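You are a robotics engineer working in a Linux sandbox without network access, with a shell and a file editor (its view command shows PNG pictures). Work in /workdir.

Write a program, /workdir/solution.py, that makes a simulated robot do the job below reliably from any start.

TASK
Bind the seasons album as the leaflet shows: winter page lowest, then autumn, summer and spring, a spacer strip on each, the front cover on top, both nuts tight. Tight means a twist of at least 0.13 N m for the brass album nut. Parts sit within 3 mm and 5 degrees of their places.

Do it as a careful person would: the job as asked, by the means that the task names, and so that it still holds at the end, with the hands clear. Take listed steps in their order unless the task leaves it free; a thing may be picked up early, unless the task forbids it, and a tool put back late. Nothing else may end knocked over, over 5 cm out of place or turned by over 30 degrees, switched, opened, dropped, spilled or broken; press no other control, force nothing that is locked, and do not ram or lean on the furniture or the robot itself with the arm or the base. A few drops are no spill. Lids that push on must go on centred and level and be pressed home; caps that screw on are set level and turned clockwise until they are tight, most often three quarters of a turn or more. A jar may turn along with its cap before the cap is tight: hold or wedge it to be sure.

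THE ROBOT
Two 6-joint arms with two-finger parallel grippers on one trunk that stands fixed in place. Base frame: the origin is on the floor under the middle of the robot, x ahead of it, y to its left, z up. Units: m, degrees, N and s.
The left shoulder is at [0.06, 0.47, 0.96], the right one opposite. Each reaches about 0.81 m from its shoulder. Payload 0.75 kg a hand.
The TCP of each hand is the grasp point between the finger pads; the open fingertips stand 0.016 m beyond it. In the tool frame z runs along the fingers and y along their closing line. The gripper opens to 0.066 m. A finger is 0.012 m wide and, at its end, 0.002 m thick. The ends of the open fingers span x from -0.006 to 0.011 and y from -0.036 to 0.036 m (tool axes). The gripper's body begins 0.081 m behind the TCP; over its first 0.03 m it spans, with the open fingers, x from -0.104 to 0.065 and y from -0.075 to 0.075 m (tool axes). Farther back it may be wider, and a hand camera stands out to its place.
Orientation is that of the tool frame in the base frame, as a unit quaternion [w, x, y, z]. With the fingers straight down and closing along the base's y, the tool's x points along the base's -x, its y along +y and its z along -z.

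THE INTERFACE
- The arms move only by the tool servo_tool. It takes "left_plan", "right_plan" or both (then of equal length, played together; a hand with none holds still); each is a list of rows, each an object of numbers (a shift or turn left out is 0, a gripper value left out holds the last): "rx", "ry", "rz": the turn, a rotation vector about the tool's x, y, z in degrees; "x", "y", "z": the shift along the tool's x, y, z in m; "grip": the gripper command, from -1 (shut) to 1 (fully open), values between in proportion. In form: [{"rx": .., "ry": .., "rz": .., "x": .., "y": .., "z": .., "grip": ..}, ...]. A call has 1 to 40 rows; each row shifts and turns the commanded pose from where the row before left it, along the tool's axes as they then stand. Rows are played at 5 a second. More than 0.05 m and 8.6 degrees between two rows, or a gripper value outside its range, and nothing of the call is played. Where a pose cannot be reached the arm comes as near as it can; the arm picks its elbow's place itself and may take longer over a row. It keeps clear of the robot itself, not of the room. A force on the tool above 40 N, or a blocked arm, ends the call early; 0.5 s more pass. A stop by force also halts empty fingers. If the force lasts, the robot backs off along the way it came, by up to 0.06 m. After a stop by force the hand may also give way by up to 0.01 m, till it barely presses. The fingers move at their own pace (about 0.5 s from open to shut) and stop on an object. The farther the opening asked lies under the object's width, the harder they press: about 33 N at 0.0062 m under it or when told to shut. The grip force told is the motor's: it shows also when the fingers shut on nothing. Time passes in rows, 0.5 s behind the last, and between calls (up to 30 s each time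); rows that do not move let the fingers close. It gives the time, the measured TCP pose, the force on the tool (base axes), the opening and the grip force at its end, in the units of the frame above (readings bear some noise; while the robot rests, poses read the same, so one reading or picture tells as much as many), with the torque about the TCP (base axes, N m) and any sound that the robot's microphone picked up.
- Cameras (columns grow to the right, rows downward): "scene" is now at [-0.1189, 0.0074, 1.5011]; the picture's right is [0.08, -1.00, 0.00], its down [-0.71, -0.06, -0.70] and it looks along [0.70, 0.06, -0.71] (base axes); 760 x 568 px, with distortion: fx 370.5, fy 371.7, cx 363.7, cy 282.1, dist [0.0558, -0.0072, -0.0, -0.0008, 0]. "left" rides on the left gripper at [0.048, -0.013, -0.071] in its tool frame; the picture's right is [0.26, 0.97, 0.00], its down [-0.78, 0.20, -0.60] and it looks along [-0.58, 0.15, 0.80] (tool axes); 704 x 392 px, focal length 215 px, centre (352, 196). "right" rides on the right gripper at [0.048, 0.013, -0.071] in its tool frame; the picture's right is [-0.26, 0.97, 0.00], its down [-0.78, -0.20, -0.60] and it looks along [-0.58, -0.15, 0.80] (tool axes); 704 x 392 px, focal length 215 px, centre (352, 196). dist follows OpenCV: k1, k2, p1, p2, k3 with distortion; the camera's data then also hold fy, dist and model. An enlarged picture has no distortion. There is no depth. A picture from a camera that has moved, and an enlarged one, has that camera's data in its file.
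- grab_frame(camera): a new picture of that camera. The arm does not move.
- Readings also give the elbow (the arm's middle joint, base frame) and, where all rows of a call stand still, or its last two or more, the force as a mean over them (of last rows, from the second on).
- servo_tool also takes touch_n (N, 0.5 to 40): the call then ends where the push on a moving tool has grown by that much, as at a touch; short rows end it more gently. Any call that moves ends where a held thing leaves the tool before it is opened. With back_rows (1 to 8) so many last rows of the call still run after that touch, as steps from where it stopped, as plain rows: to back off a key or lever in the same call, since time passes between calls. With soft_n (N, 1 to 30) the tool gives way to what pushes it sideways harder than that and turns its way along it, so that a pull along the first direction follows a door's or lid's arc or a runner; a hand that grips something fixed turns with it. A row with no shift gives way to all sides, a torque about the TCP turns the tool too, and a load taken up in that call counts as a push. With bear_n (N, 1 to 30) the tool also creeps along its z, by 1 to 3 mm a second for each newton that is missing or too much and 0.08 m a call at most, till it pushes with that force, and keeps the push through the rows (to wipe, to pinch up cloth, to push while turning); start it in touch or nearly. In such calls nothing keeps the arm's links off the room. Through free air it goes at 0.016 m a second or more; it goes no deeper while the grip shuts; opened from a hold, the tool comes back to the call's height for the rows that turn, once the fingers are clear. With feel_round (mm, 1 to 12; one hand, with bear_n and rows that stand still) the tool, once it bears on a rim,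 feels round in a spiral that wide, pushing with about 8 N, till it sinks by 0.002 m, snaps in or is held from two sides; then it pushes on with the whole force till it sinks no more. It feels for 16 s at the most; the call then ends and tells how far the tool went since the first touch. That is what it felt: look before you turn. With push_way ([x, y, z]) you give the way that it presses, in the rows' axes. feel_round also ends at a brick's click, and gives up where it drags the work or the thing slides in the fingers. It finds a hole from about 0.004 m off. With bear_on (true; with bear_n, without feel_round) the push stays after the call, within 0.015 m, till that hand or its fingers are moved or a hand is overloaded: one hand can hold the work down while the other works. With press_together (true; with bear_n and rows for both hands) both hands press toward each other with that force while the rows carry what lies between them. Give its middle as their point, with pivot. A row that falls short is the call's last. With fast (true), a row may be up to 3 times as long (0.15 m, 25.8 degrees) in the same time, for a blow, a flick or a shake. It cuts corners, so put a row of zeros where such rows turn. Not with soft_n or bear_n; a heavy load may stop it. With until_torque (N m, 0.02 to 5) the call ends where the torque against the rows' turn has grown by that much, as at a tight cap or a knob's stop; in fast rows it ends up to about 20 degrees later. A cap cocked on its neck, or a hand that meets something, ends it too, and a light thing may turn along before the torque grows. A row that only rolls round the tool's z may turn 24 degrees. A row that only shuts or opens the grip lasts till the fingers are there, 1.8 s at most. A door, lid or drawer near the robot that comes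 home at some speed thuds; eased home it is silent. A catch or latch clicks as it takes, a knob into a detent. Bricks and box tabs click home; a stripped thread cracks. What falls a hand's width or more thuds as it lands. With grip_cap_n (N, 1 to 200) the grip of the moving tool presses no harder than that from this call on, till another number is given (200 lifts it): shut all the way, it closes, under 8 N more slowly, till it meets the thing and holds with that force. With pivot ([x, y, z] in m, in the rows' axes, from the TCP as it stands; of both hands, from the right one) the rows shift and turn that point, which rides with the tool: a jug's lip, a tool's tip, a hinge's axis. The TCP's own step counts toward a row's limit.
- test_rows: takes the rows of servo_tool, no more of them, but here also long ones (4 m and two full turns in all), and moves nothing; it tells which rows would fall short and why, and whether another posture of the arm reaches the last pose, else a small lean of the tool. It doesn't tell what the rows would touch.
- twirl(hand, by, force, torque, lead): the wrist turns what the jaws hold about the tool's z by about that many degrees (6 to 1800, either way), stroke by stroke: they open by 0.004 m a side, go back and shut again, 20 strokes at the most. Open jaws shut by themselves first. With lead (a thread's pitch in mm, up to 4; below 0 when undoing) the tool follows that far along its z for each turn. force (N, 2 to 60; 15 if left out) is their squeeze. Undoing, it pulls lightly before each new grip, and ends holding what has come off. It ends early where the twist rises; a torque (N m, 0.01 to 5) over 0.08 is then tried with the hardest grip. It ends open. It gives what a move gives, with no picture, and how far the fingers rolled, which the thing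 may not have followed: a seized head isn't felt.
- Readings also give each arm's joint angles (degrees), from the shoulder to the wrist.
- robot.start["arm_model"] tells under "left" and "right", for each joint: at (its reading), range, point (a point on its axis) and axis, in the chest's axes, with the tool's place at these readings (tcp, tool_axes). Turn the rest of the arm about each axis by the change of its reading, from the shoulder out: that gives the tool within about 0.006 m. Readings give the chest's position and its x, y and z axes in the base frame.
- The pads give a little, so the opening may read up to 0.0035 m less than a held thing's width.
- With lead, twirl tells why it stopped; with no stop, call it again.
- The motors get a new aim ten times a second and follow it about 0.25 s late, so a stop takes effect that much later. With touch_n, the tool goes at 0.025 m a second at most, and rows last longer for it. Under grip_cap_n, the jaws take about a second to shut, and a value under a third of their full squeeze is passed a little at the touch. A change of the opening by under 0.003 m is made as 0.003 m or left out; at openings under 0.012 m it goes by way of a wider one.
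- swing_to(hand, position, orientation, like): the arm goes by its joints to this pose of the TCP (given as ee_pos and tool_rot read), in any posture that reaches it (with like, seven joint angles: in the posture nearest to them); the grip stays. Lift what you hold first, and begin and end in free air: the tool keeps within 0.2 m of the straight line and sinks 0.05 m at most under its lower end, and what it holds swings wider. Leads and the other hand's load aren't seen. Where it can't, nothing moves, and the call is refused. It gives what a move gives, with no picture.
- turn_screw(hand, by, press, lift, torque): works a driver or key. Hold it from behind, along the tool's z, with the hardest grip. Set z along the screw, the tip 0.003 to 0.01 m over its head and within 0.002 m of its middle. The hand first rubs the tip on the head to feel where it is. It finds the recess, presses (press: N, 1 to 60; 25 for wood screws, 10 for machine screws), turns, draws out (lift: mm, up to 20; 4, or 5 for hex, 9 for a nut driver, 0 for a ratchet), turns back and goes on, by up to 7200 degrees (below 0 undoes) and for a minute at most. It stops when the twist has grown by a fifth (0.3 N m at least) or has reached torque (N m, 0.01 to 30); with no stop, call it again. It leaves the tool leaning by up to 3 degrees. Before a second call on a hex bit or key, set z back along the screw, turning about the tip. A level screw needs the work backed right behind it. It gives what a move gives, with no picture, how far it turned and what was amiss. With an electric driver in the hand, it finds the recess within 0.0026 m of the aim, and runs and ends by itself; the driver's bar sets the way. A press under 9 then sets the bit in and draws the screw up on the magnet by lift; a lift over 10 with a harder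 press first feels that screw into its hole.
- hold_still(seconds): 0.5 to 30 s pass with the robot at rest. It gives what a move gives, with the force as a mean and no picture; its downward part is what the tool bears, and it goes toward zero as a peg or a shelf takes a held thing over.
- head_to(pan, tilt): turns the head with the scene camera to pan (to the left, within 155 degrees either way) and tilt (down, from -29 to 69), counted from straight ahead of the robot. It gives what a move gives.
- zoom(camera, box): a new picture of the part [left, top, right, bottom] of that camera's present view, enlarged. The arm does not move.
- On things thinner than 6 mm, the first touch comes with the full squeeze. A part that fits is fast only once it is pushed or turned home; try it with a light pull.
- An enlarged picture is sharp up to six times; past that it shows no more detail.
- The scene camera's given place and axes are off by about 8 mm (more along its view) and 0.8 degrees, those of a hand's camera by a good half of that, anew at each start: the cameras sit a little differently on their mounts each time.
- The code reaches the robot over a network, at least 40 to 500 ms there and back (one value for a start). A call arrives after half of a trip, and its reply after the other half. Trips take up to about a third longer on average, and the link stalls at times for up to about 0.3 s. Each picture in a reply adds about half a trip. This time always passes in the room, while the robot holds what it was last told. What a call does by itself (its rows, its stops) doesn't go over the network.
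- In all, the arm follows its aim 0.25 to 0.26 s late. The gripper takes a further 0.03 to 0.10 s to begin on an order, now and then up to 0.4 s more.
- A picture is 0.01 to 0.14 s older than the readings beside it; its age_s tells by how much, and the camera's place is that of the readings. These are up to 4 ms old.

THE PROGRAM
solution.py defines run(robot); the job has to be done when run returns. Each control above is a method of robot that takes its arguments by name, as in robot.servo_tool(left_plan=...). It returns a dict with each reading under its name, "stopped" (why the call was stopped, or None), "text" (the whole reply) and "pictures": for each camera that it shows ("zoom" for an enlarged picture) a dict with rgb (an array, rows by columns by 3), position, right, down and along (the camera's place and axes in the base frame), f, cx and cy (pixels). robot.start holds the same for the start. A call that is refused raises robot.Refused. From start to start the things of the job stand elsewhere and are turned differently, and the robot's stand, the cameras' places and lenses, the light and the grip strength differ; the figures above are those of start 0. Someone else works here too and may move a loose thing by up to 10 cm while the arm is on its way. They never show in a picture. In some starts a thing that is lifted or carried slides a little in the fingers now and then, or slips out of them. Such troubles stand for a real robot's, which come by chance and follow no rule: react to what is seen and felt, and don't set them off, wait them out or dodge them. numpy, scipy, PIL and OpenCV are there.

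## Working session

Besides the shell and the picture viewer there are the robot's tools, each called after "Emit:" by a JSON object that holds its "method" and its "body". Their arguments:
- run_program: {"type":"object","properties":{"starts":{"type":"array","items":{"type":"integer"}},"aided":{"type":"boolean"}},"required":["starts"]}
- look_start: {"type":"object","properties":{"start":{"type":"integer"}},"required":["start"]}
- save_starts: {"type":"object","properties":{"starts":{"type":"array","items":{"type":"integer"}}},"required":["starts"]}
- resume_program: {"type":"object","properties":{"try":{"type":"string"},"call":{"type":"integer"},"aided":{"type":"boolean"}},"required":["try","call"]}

Start 0 reads:
t: 0.0
left_ee_pos: [0.3631, 0.2071, 1.0178]
left_tool_rot: [-0.007, 0.001, 1.0, 0.006]
left_wrist_force: [-0.4, -0.4, 0.2]
left_ft_torque: [0.03, 0.01, -0.01]
left_gripper_width: 0.0659
left_gripper_force: 0.1
left_joint angles: [40.9, 9.1, 0.0, 86.5, 0.0, 85.5, 40.8]
left_elbow: [0.1401, 0.4, 1.247]
right_ee_pos: [0.343, -0.0778, 1.0272]
right_tool_rot: [-0.007, -0.003, 1.0, -0.009]
right_wrist_force: [0.1, 0.1, 0.3]
right_ft_torque: [-0.04, -0.02, -0.02]
right_gripper_width: 0.0659
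right_gripper_force: 0.1
right_joint angles: [54.2, 27.1, 0.0, 57.8, 0.0, 96.5, 53.8]
right_elbow: [0.171, -0.3162, 1.2001]
chest position: [0.0001, -0.0, 0.9601]
chest axes: [[1.0, 0.0, 0.0], [0.0, 1.0, 0.0], [0.0, 0.0, 1.0]]
head pan, tilt: [4.8, 45.4]
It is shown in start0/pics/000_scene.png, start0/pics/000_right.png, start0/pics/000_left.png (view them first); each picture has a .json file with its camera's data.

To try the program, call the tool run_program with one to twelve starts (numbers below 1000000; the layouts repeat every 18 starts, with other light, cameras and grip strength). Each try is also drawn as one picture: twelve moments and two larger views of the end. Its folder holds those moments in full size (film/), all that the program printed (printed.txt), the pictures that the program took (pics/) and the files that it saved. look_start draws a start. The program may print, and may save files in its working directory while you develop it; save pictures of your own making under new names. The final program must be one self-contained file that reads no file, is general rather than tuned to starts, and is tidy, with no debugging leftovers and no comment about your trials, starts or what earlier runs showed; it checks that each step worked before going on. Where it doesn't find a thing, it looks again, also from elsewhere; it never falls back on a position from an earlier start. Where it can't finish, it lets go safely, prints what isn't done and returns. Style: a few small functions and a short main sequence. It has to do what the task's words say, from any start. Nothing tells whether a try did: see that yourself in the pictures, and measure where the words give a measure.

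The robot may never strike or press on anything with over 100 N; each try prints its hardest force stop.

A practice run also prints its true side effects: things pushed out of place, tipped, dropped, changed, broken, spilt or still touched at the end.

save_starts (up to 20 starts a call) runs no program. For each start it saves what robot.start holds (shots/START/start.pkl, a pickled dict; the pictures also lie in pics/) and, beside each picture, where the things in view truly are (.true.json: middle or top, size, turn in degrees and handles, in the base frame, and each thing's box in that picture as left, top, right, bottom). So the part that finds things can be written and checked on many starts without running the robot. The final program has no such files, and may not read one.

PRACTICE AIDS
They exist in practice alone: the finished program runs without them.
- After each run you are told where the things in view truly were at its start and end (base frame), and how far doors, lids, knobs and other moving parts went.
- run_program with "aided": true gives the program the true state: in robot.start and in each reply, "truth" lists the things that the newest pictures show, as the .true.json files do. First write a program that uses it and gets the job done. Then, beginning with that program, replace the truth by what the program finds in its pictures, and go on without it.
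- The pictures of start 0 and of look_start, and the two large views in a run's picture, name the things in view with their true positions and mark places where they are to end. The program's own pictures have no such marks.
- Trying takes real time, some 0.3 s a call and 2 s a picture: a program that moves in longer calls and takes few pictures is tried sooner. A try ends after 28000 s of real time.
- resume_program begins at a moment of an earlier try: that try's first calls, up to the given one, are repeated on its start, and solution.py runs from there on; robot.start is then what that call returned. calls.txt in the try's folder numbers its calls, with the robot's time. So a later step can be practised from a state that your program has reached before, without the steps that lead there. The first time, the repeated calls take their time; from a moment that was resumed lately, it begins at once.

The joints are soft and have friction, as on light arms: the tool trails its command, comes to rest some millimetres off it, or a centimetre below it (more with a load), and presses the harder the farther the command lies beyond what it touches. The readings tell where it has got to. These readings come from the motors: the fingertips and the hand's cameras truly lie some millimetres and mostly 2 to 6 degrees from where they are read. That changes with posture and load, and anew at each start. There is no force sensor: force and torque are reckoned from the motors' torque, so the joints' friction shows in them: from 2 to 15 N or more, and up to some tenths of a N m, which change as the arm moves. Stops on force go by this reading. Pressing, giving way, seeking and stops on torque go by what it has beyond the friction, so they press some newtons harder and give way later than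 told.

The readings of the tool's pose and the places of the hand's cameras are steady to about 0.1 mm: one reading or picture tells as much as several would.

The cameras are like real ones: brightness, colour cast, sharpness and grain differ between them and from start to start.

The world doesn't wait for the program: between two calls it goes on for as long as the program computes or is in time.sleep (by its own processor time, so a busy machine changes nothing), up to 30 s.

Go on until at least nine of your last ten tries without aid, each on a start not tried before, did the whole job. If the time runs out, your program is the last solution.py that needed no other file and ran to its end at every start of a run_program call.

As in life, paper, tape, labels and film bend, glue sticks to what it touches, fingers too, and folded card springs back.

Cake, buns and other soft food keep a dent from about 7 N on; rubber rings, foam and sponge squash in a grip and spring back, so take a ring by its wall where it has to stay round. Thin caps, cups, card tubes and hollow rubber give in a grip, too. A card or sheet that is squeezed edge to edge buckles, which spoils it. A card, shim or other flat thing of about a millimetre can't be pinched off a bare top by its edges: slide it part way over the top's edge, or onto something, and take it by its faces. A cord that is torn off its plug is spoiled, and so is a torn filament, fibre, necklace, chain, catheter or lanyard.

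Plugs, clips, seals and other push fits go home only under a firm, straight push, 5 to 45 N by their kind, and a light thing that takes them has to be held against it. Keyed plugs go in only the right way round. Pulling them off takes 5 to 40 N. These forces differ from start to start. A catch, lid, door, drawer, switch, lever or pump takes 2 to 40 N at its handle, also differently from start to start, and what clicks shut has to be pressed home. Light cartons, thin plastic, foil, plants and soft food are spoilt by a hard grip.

```bash
cd /workdir; ls -laR . | head -50; cat start0/pics/*.json; nproc; free -g; python3 -c "import cv2, scipy, numpy; print(cv2.__version__, scipy.__version__, numpy.__version__)"
```

```text
.:
total 16
drwxr-xr-x  4 agent agent 4096 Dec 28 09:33 .
drwxr-xr-x 22 root  root  4096 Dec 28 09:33 ..
drwxr-xr-x  2 agent agent 4096 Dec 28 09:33 pics
drwxr-xr-x  3 agent agent 4096 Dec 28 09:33 start0

./pics:
total 8
drwxr-xr-x 2 agent agent 4096 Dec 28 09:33 .
drwxr-xr-x 4 agent agent 4096 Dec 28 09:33 ..

./start0:
total 12
drwxr-xr-x 3 agent agent 4096 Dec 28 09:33 .
drwxr-xr-x 4 agent agent 4096 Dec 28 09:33 ..
drwxr-xr-x 2 agent agent 4096 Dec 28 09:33 pics

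./start0/pics:
total 1612
drwxr-xr-x 2 agent agent   4096 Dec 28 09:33 .
drwxr-xr-x 3 agent agent   4096 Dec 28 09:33 ..
-rw-r--r-- 1 agent agent    197 Jan  1  1970 000_left.json
-rw-r--r-- 1 agent agent 461671 Jan  1  1970 000_left.png
-rw-r--r-- 1 agent agent    198 Jan  1  1970 000_right.json
-rw-r--r-- 1 agent agent 501332 Jan  1  1970 000_right.png
-rw-r--r-- 1 agent agent    276 Jan  1  1970 000_scene.json
-rw-r--r-- 1 agent agent 661079 Jan  1  1970 000_scene.png
{"position": [0.3144, 0.1942, 1.0889], "right": [-0.2549, 0.9668, 0.0161], "down": [0.7842, 0.197, 0.5884], "along": [0.5657, 0.1626, -0.8084], "f": 215.2, "cx": 352.0, "cy": 196.0, "age_s": 0.046}{"position": [0.2958, -0.0651, 1.0986], "right": [0.2481, 0.9685, -0.0215], "down": [0.7852, -0.1879, 0.59], "along": [0.5674, -0.1633, -0.807], "f": 215.2, "cx": 352.0, "cy": 196.0, "age_s": 0.049}{"position": [-0.1189, 0.0074, 1.5011], "right": [0.0839, -0.9965, 0.0], "down": [-0.7093, -0.0597, -0.7024], "along": [0.6999, 0.0589, -0.7118], "f": 370.5, "cx": 363.7, "cy": 282.1, "fy": 371.7, "dist": [0.0558, -0.0072, -0.0, -0.0008, 0], "model": "radial", "age_s": 0.024}2
               total        used        free      shared  buff/cache   available
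Mem:               3           0           3           0           0           3
Swap:              0           0           0
4.12.0 1.16.1 2.3.5
```

View /workdir/start0/pics/000_scene.png

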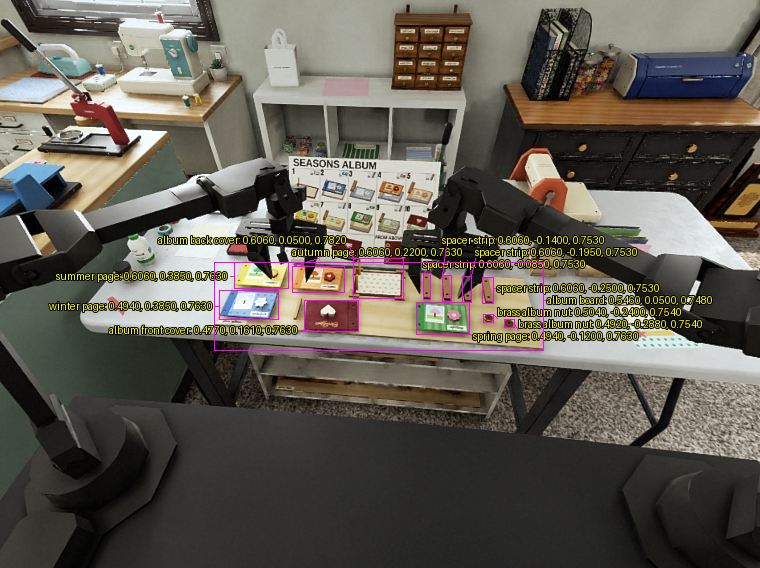

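View /workdir/start0/pics/000_right.png

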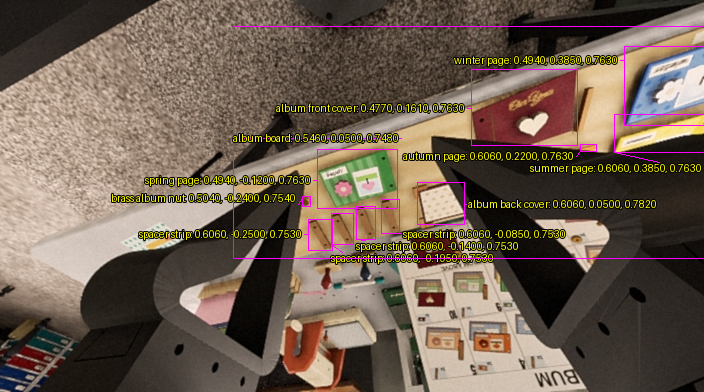

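View /workdir/start0/pics/000_left.png

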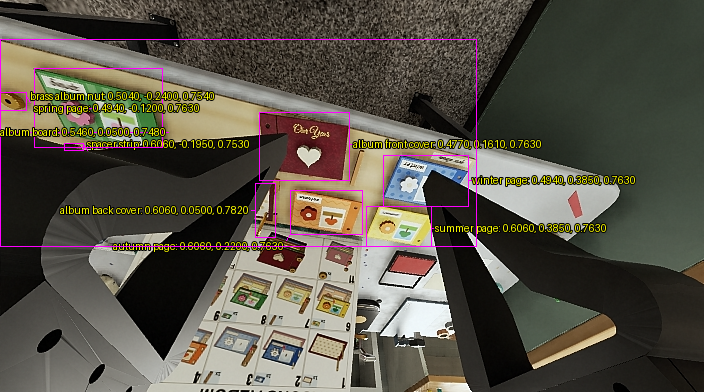

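Emit:
{"method": "save_starts", "body": {"starts": [0,1,2,3,4,5,6,7,8,9,10,11,12,13,14,15,16,17]}}

```text
shots/0: start.pkl, pics/000_scene.true.json, pics/000_right.true.json, pics/000_left.true.json
shots/1: start.pkl, pics/000_scene.true.json, pics/000_right.true.json, pics/000_left.true.json
shots/2: start.pkl, pics/000_scene.true.json, pics/000_right.true.json, pics/000_left.true.json
shots/3: start.pkl, pics/000_scene.true.json, pics/000_right.true.json, pics/000_left.true.json
shots/4: start.pkl, pics/000_scene.true.json, pics/000_right.true.json, pics/000_left.true.json
shots/5: start.pkl, pics/000_scene.true.json, pics/000_right.true.json, pics/000_left.true.json
shots/6: start.pkl, pics/000_scene.true.json, pics/000_right.true.json, pics/000_left.true.json
shots/7: start.pkl, pics/000_scene.true.json, pics/000_right.true.json, pics/000_left.true.json
shots/8: start.pkl, pics/000_scene.true.json, pics/000_right.true.json, pics/000_left.true.json
shots/9: start.pkl, pics/000_scene.true.json, pics/000_right.true.json, pics/000_left.true.json
shots/10: start.pkl, pics/000_scene.true.json, pics/000_right.true.json, pics/000_left.true.json
shots/11: start.pkl, pics/000_scene.true.json, pics/000_right.true.json, pics/000_left.true.json
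shots/12: start.pkl, pics/000_scene.true.json, pics/000_right.true.json, pics/000_left.true.json
shots/13: start.pkl, pics/000_scene.true.json, pics/000_right.true.json, pics/000_left.true.json
shots/14: start.pkl, pics/000_scene.true.json, pics/000_right.true.json, pics/000_left.true.json
shots/15: start.pkl, pics/000_scene.true.json, pics/000_right.true.json, pics/000_left.true.json
shots/16: start.pkl, pics/000_scene.true.json, pics/000_right.true.json, pics/000_left.true.json
shots/17: start.pkl, pics/000_scene.true.json, pics/000_right.true.json, pics/000_left.true.json
```

```bash
cd /workdir; ls shots/0 shots/0/pics; cat shots/0/pics/000_scene.true.json; echo; python3 -c "
import pickle
s=pickle.load(open('shots/0/start.pkl','rb'))
for k,v in s.items():
    if k=='pictures':
        for c,p in v.items(): print(c,{a:(b if a!='rgb' else b.shape) for a,b in p.items()})
    else: print(k,':',v)
"
```

```text
shots/0:
pics
start.pkl

shots/0/pics:
000_left.json
000_left.png
000_left.true.json
000_right.json
000_right.png
000_right.true.json
000_scene.json
000_scene.png
000_scene.true.json
{"time_s": 0.0, "things": [{"name": "winter page", "centre": [0.494, 0.385, 0.763], "size": [0.13, 0.09, 0.012], "yaw": -90.0, "tilt": 0, "foot_top_z": [0.757, 0.769], "box": [219, 290, 278, 319]}, {"name": "spacer strip", "centre": [0.606, -0.085, 0.753], "size": [0.018, 0.09, 0.009], "yaw": -90.0, "tilt": 0, "foot_top_z": [0.749, 0.758], "box": [423, 273, 430, 299]}, {"name": "autumn page", "centre": [0.606, 0.22, 0.763], "size": [0.13, 0.09, 0.012], "yaw": -90.0, "tilt": 0, "foot_top_z": [0.757, 0.769], "box": [292, 266, 344, 292]}, {"name": "spacer strip", "centre": [0.606, -0.14, 0.753], "size": [0.018, 0.09, 0.009], "yaw": -90.0, "tilt": 0, "foot_top_z": [0.749, 0.758], "box":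 [442, 275, 451, 301]}, {"name": "summer page", "centre": [0.606, 0.385, 0.763], "size": [0.13, 0.09, 0.012], "yaw": -90.0, "tilt": 0, "foot_top_z": [0.757, 0.769], "box": [234, 262, 288, 288]}, {"name": "spacer strip", "centre": [0.606, -0.195, 0.753], "size": [0.018, 0.09, 0.009], "yaw": -90.0, "tilt": 0, "foot_top_z": [0.749, 0.758], "box": [462, 276, 471, 302]}, {"name": "spring page", "centre": [0.494, -0.12, 0.763], "size": [0.13, 0.09, 0.012], "yaw": -90.0, "tilt": 0, "foot_top_z": [0.757, 0.769], "box": [416, 302, 469, 334]}, {"name": "spacer strip", "centre": [0.606, -0.25, 0.753], "size": [0.018, 0.09, 0.009], "yaw": -90.0, "tilt": 0, "foot_top_z": [0.749, 0.758], "box": [482, 277, 493, 303]}, {"name": "album front cover", "centre": [0.477, 0.161, 0.763], "size": [0.136, 0.096, 0.014], "yaw": 97.0, "tilt": 5, "foot_top_z": [0.749, 0.776], "box": [304, 300, 358, 331]}, {"name": "brass album nut", "centre": [0.504, -0.24, 0.754], "size": [0.022, 0.022, 0.01], "yaw": -90.0, "tilt": 0, "foot_top_z": [0.749, 0.759], "box": [483, 314, 493, 322]}, {"name": "brass album nut", "centre": [0.492, -0.288, 0.754], "size": [0.022, 0.022, 0.01], "yaw": 77.0, "tilt": 0, "foot_top_z": [0.749, 0.759], "box": [504, 319, 514, 327]}, {"name": "album board", "centre": [0.546, 0.05, 0.748], "size": [0.82, 0.235, 0.017], "yaw": -90.0, "tilt": 0, "foot_top_z": [0.74, 0.757], "box": [214, 262, 543, 350]}, {"name": "album back cover", "centre": [0.606, 0.05, 0.782], "size": [0.136, 0.096, 0.066], "yaw": -90.0, "tilt": 0, "foot_top_z": [0.749, 0.815], "box": [353, 258, 403, 298]}]}
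stopped : None
text : t: 0.0
left_ee_pos: [0.3631, 0.2071, 1.0178]
left_tool_rot: [-0.007, 0.001, 1.0, 0.006]
left_wrist_force: [-0.4, -0.4, 0.2]
left_ft_torque: [0.03, 0.01, -0.01]
left_gripper_width: 0.0659
left_gripper_force: 0.1
left_joint angles: [40.9, 9.1, 0.0, 86.5, 0.0, 85.5, 40.8]
left_elbow: [0.1401, 0.4, 1.247]
right_ee_pos: [0.343, -0.0778, 1.0272]
right_tool_rot: [-0.007, -0.003, 1.0, -0.009]
right_wrist_force: [0.1, 0.1, 0.3]
right_ft_torque: [-0.04, -0.02, -0.02]
right_gripper_width: 0.0659
right_gripper_force: 0.1
right_joint angles: [54.2, 27.1, 0.0, 57.8, 0.0, 96.5, 53.8]
right_elbow: [0.171, -0.3162, 1.2001]
chest position: [0.0001, -0.0, 0.9601]
chest axes: [[1.0, 0.0, 0.0], [0.0, 1.0, 0.0], [0.0, 0.0, 1.0]]
head pan, tilt: [4.8, 45.4]
t : 0.0
left_ee_pos : [0.3631, 0.2071, 1.0178]
left_tool_rot : [-0.007, 0.001, 1.0, 0.006]
left_wrist_force : [-0.4, -0.4, 0.2]
left_ft_torque : [0.03, 0.01, -0.01]
left_gripper_width : 0.0659
left_gripper_force : 0.1
left_joint angles : [40.9, 9.1, 0.0, 86.5, 0.0, 85.5, 40.8]
left_elbow : [0.1401, 0.4, 1.247]
right_ee_pos : [0.343, -0.0778, 1.0272]
right_tool_rot : [-0.007, -0.003, 1.0, -0.009]
right_wrist_force : [0.1, 0.1, 0.3]
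right_ft_torque : [-0.04, -0.02, -0.02]
right_gripper_width : 0.0659
right_gripper_force : 0.1
right_joint angles : [54.2, 27.1, 0.0, 57.8, 0.0, 96.5, 53.8]
right_elbow : [0.171, -0.3162, 1.2001]
chest position : [0.0001, -0.0, 0.9601]
chest axes : [[1.0, 0.0, 0.0], [0.0, 1.0, 0.0], [0.0, 0.0, 1.0]]
head pan, tilt : [4.8, 45.4]
scene {'position': array([-0.1189,  0.0074,  1.5011]), 'right': array([ 0.0839, -0.9965,  0.    ]), 'down': array([-0.7093, -0.0597, -0.7024]), 'along': array([ 0.6999,  0.0589, -0.7118]), 'f': 370.5, 'cx': 363.7, 'cy': 282.1, 'fy': 371.7, 'dist': array([ 0.0558, -0.0072, -0.    , -0.0008,  0.    ]), 'model': 'radial', 'age_s': 0.024, 'rgb': (568, 760, 3)}
right {'position': array([ 0.2958, -0.0651,  1.0986]), 'right': array([ 0.2481,  0.9685, -0.0215]), 'down': array([ 0.7852, -0.1879,  0.59  ]), 'along': array([ 0.5674, -0.1633, -0.807 ]), 'f': 215.2, 'cx': 352.0, 'cy': 196.0, 'age_s': 0.049, 'rgb': (392, 704, 3)}
left {'position': array([0.3144, 0.1942, 1.0889]), 'right': array([-0.2549,  0.9668,  0.0161]), 'down': array([0.7842, 0.197 , 0.5884]), 'along': array([ 0.5657,  0.1626, -0.8084]), 'f': 215.2, 'cx': 352.0, 'cy': 196.0, 'age_s': 0.046, 'rgb': (392, 704, 3)}
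arm_model : {'left': {'at': [40.95, 9.14, 0.01, 86.48, 0.0, 85.49, 40.76], 'range': [[-175.0, 175.0], [-104.0, 70.0], [0.0, 0.0], [2.0, 178.0], [-175.0, 175.0], [-105.0, 126.0], [-175.0, 175.0]], 'point': [[0.06, 0.47, -0.048], [0.06, 0.47, 0.0], [0.06, 0.47, 0.0], [0.1404, 0.4002, 0.2867], [0.2908, 0.2698, 0.2671], [0.3659, 0.2046, 0.2573], [0.3644, 0.2059, 0.1526]], 'axis': [[0.0, 0.0, -1.0], [0.6554, 0.7553, 0.0], [0.0, 0.0, 0.0], [0.6554, 0.7553, 0.0], [-0.7517, 0.6522, 0.098], [0.6554, 0.7553, 0.0], [0.0147, -0.0128, 0.9998]], 'slides': [False, False, False, False, False, False, False], 'tcp': [0.3631, 0.2071, 0.0576], 'tool_axes': [[-0.9999, 0.0024, 0.014], [0.0025, 0.9999, 0.0127], [-0.0139, 0.0128, -0.9998]]}, 'right': {'at': [54.19, 27.09, 0.0, 57.77, 0.0, 96.5, 53.79], 'range': [[-175.0, 175.0], [-104.0, 70.0], [0.0, 0.0], [2.0, 178.0], [-175.0, 175.0], [-105.0, 126.0], [-175.0, 175.0]], 'point': [[0.06, -0.47, -0.0481], [0.06, -0.47, 0.0], [0.06, -0.47, 0.0], [0.171, -0.3162, 0.24], [0.2875, -0.1547, 0.2579], [0.3458, -0.0739, 0.2669], [0.3443, -0.0759, 0.1621]], 'axis': [[0.0, 0.0, 1.0], [-0.811, 0.5851, 0.0], [0.0, 0.0, 0.0], [-0.811, 0.5851, 0.0], [0.5827, 0.8077, 0.0896], [-0.811, 0.5851, 0.0], [-0.0139, -0.0193, -0.9997]], 'slides': [False, False, False, False, False, False, False], 'tcp': [0.3431, -0.0778, 0.0672], 'tool_axes': [[-0.9999, -0.006, 0.0132], [-0.0062, 0.9998, -0.0192], [-0.0131, -0.0193, -0.9997]]}}
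```

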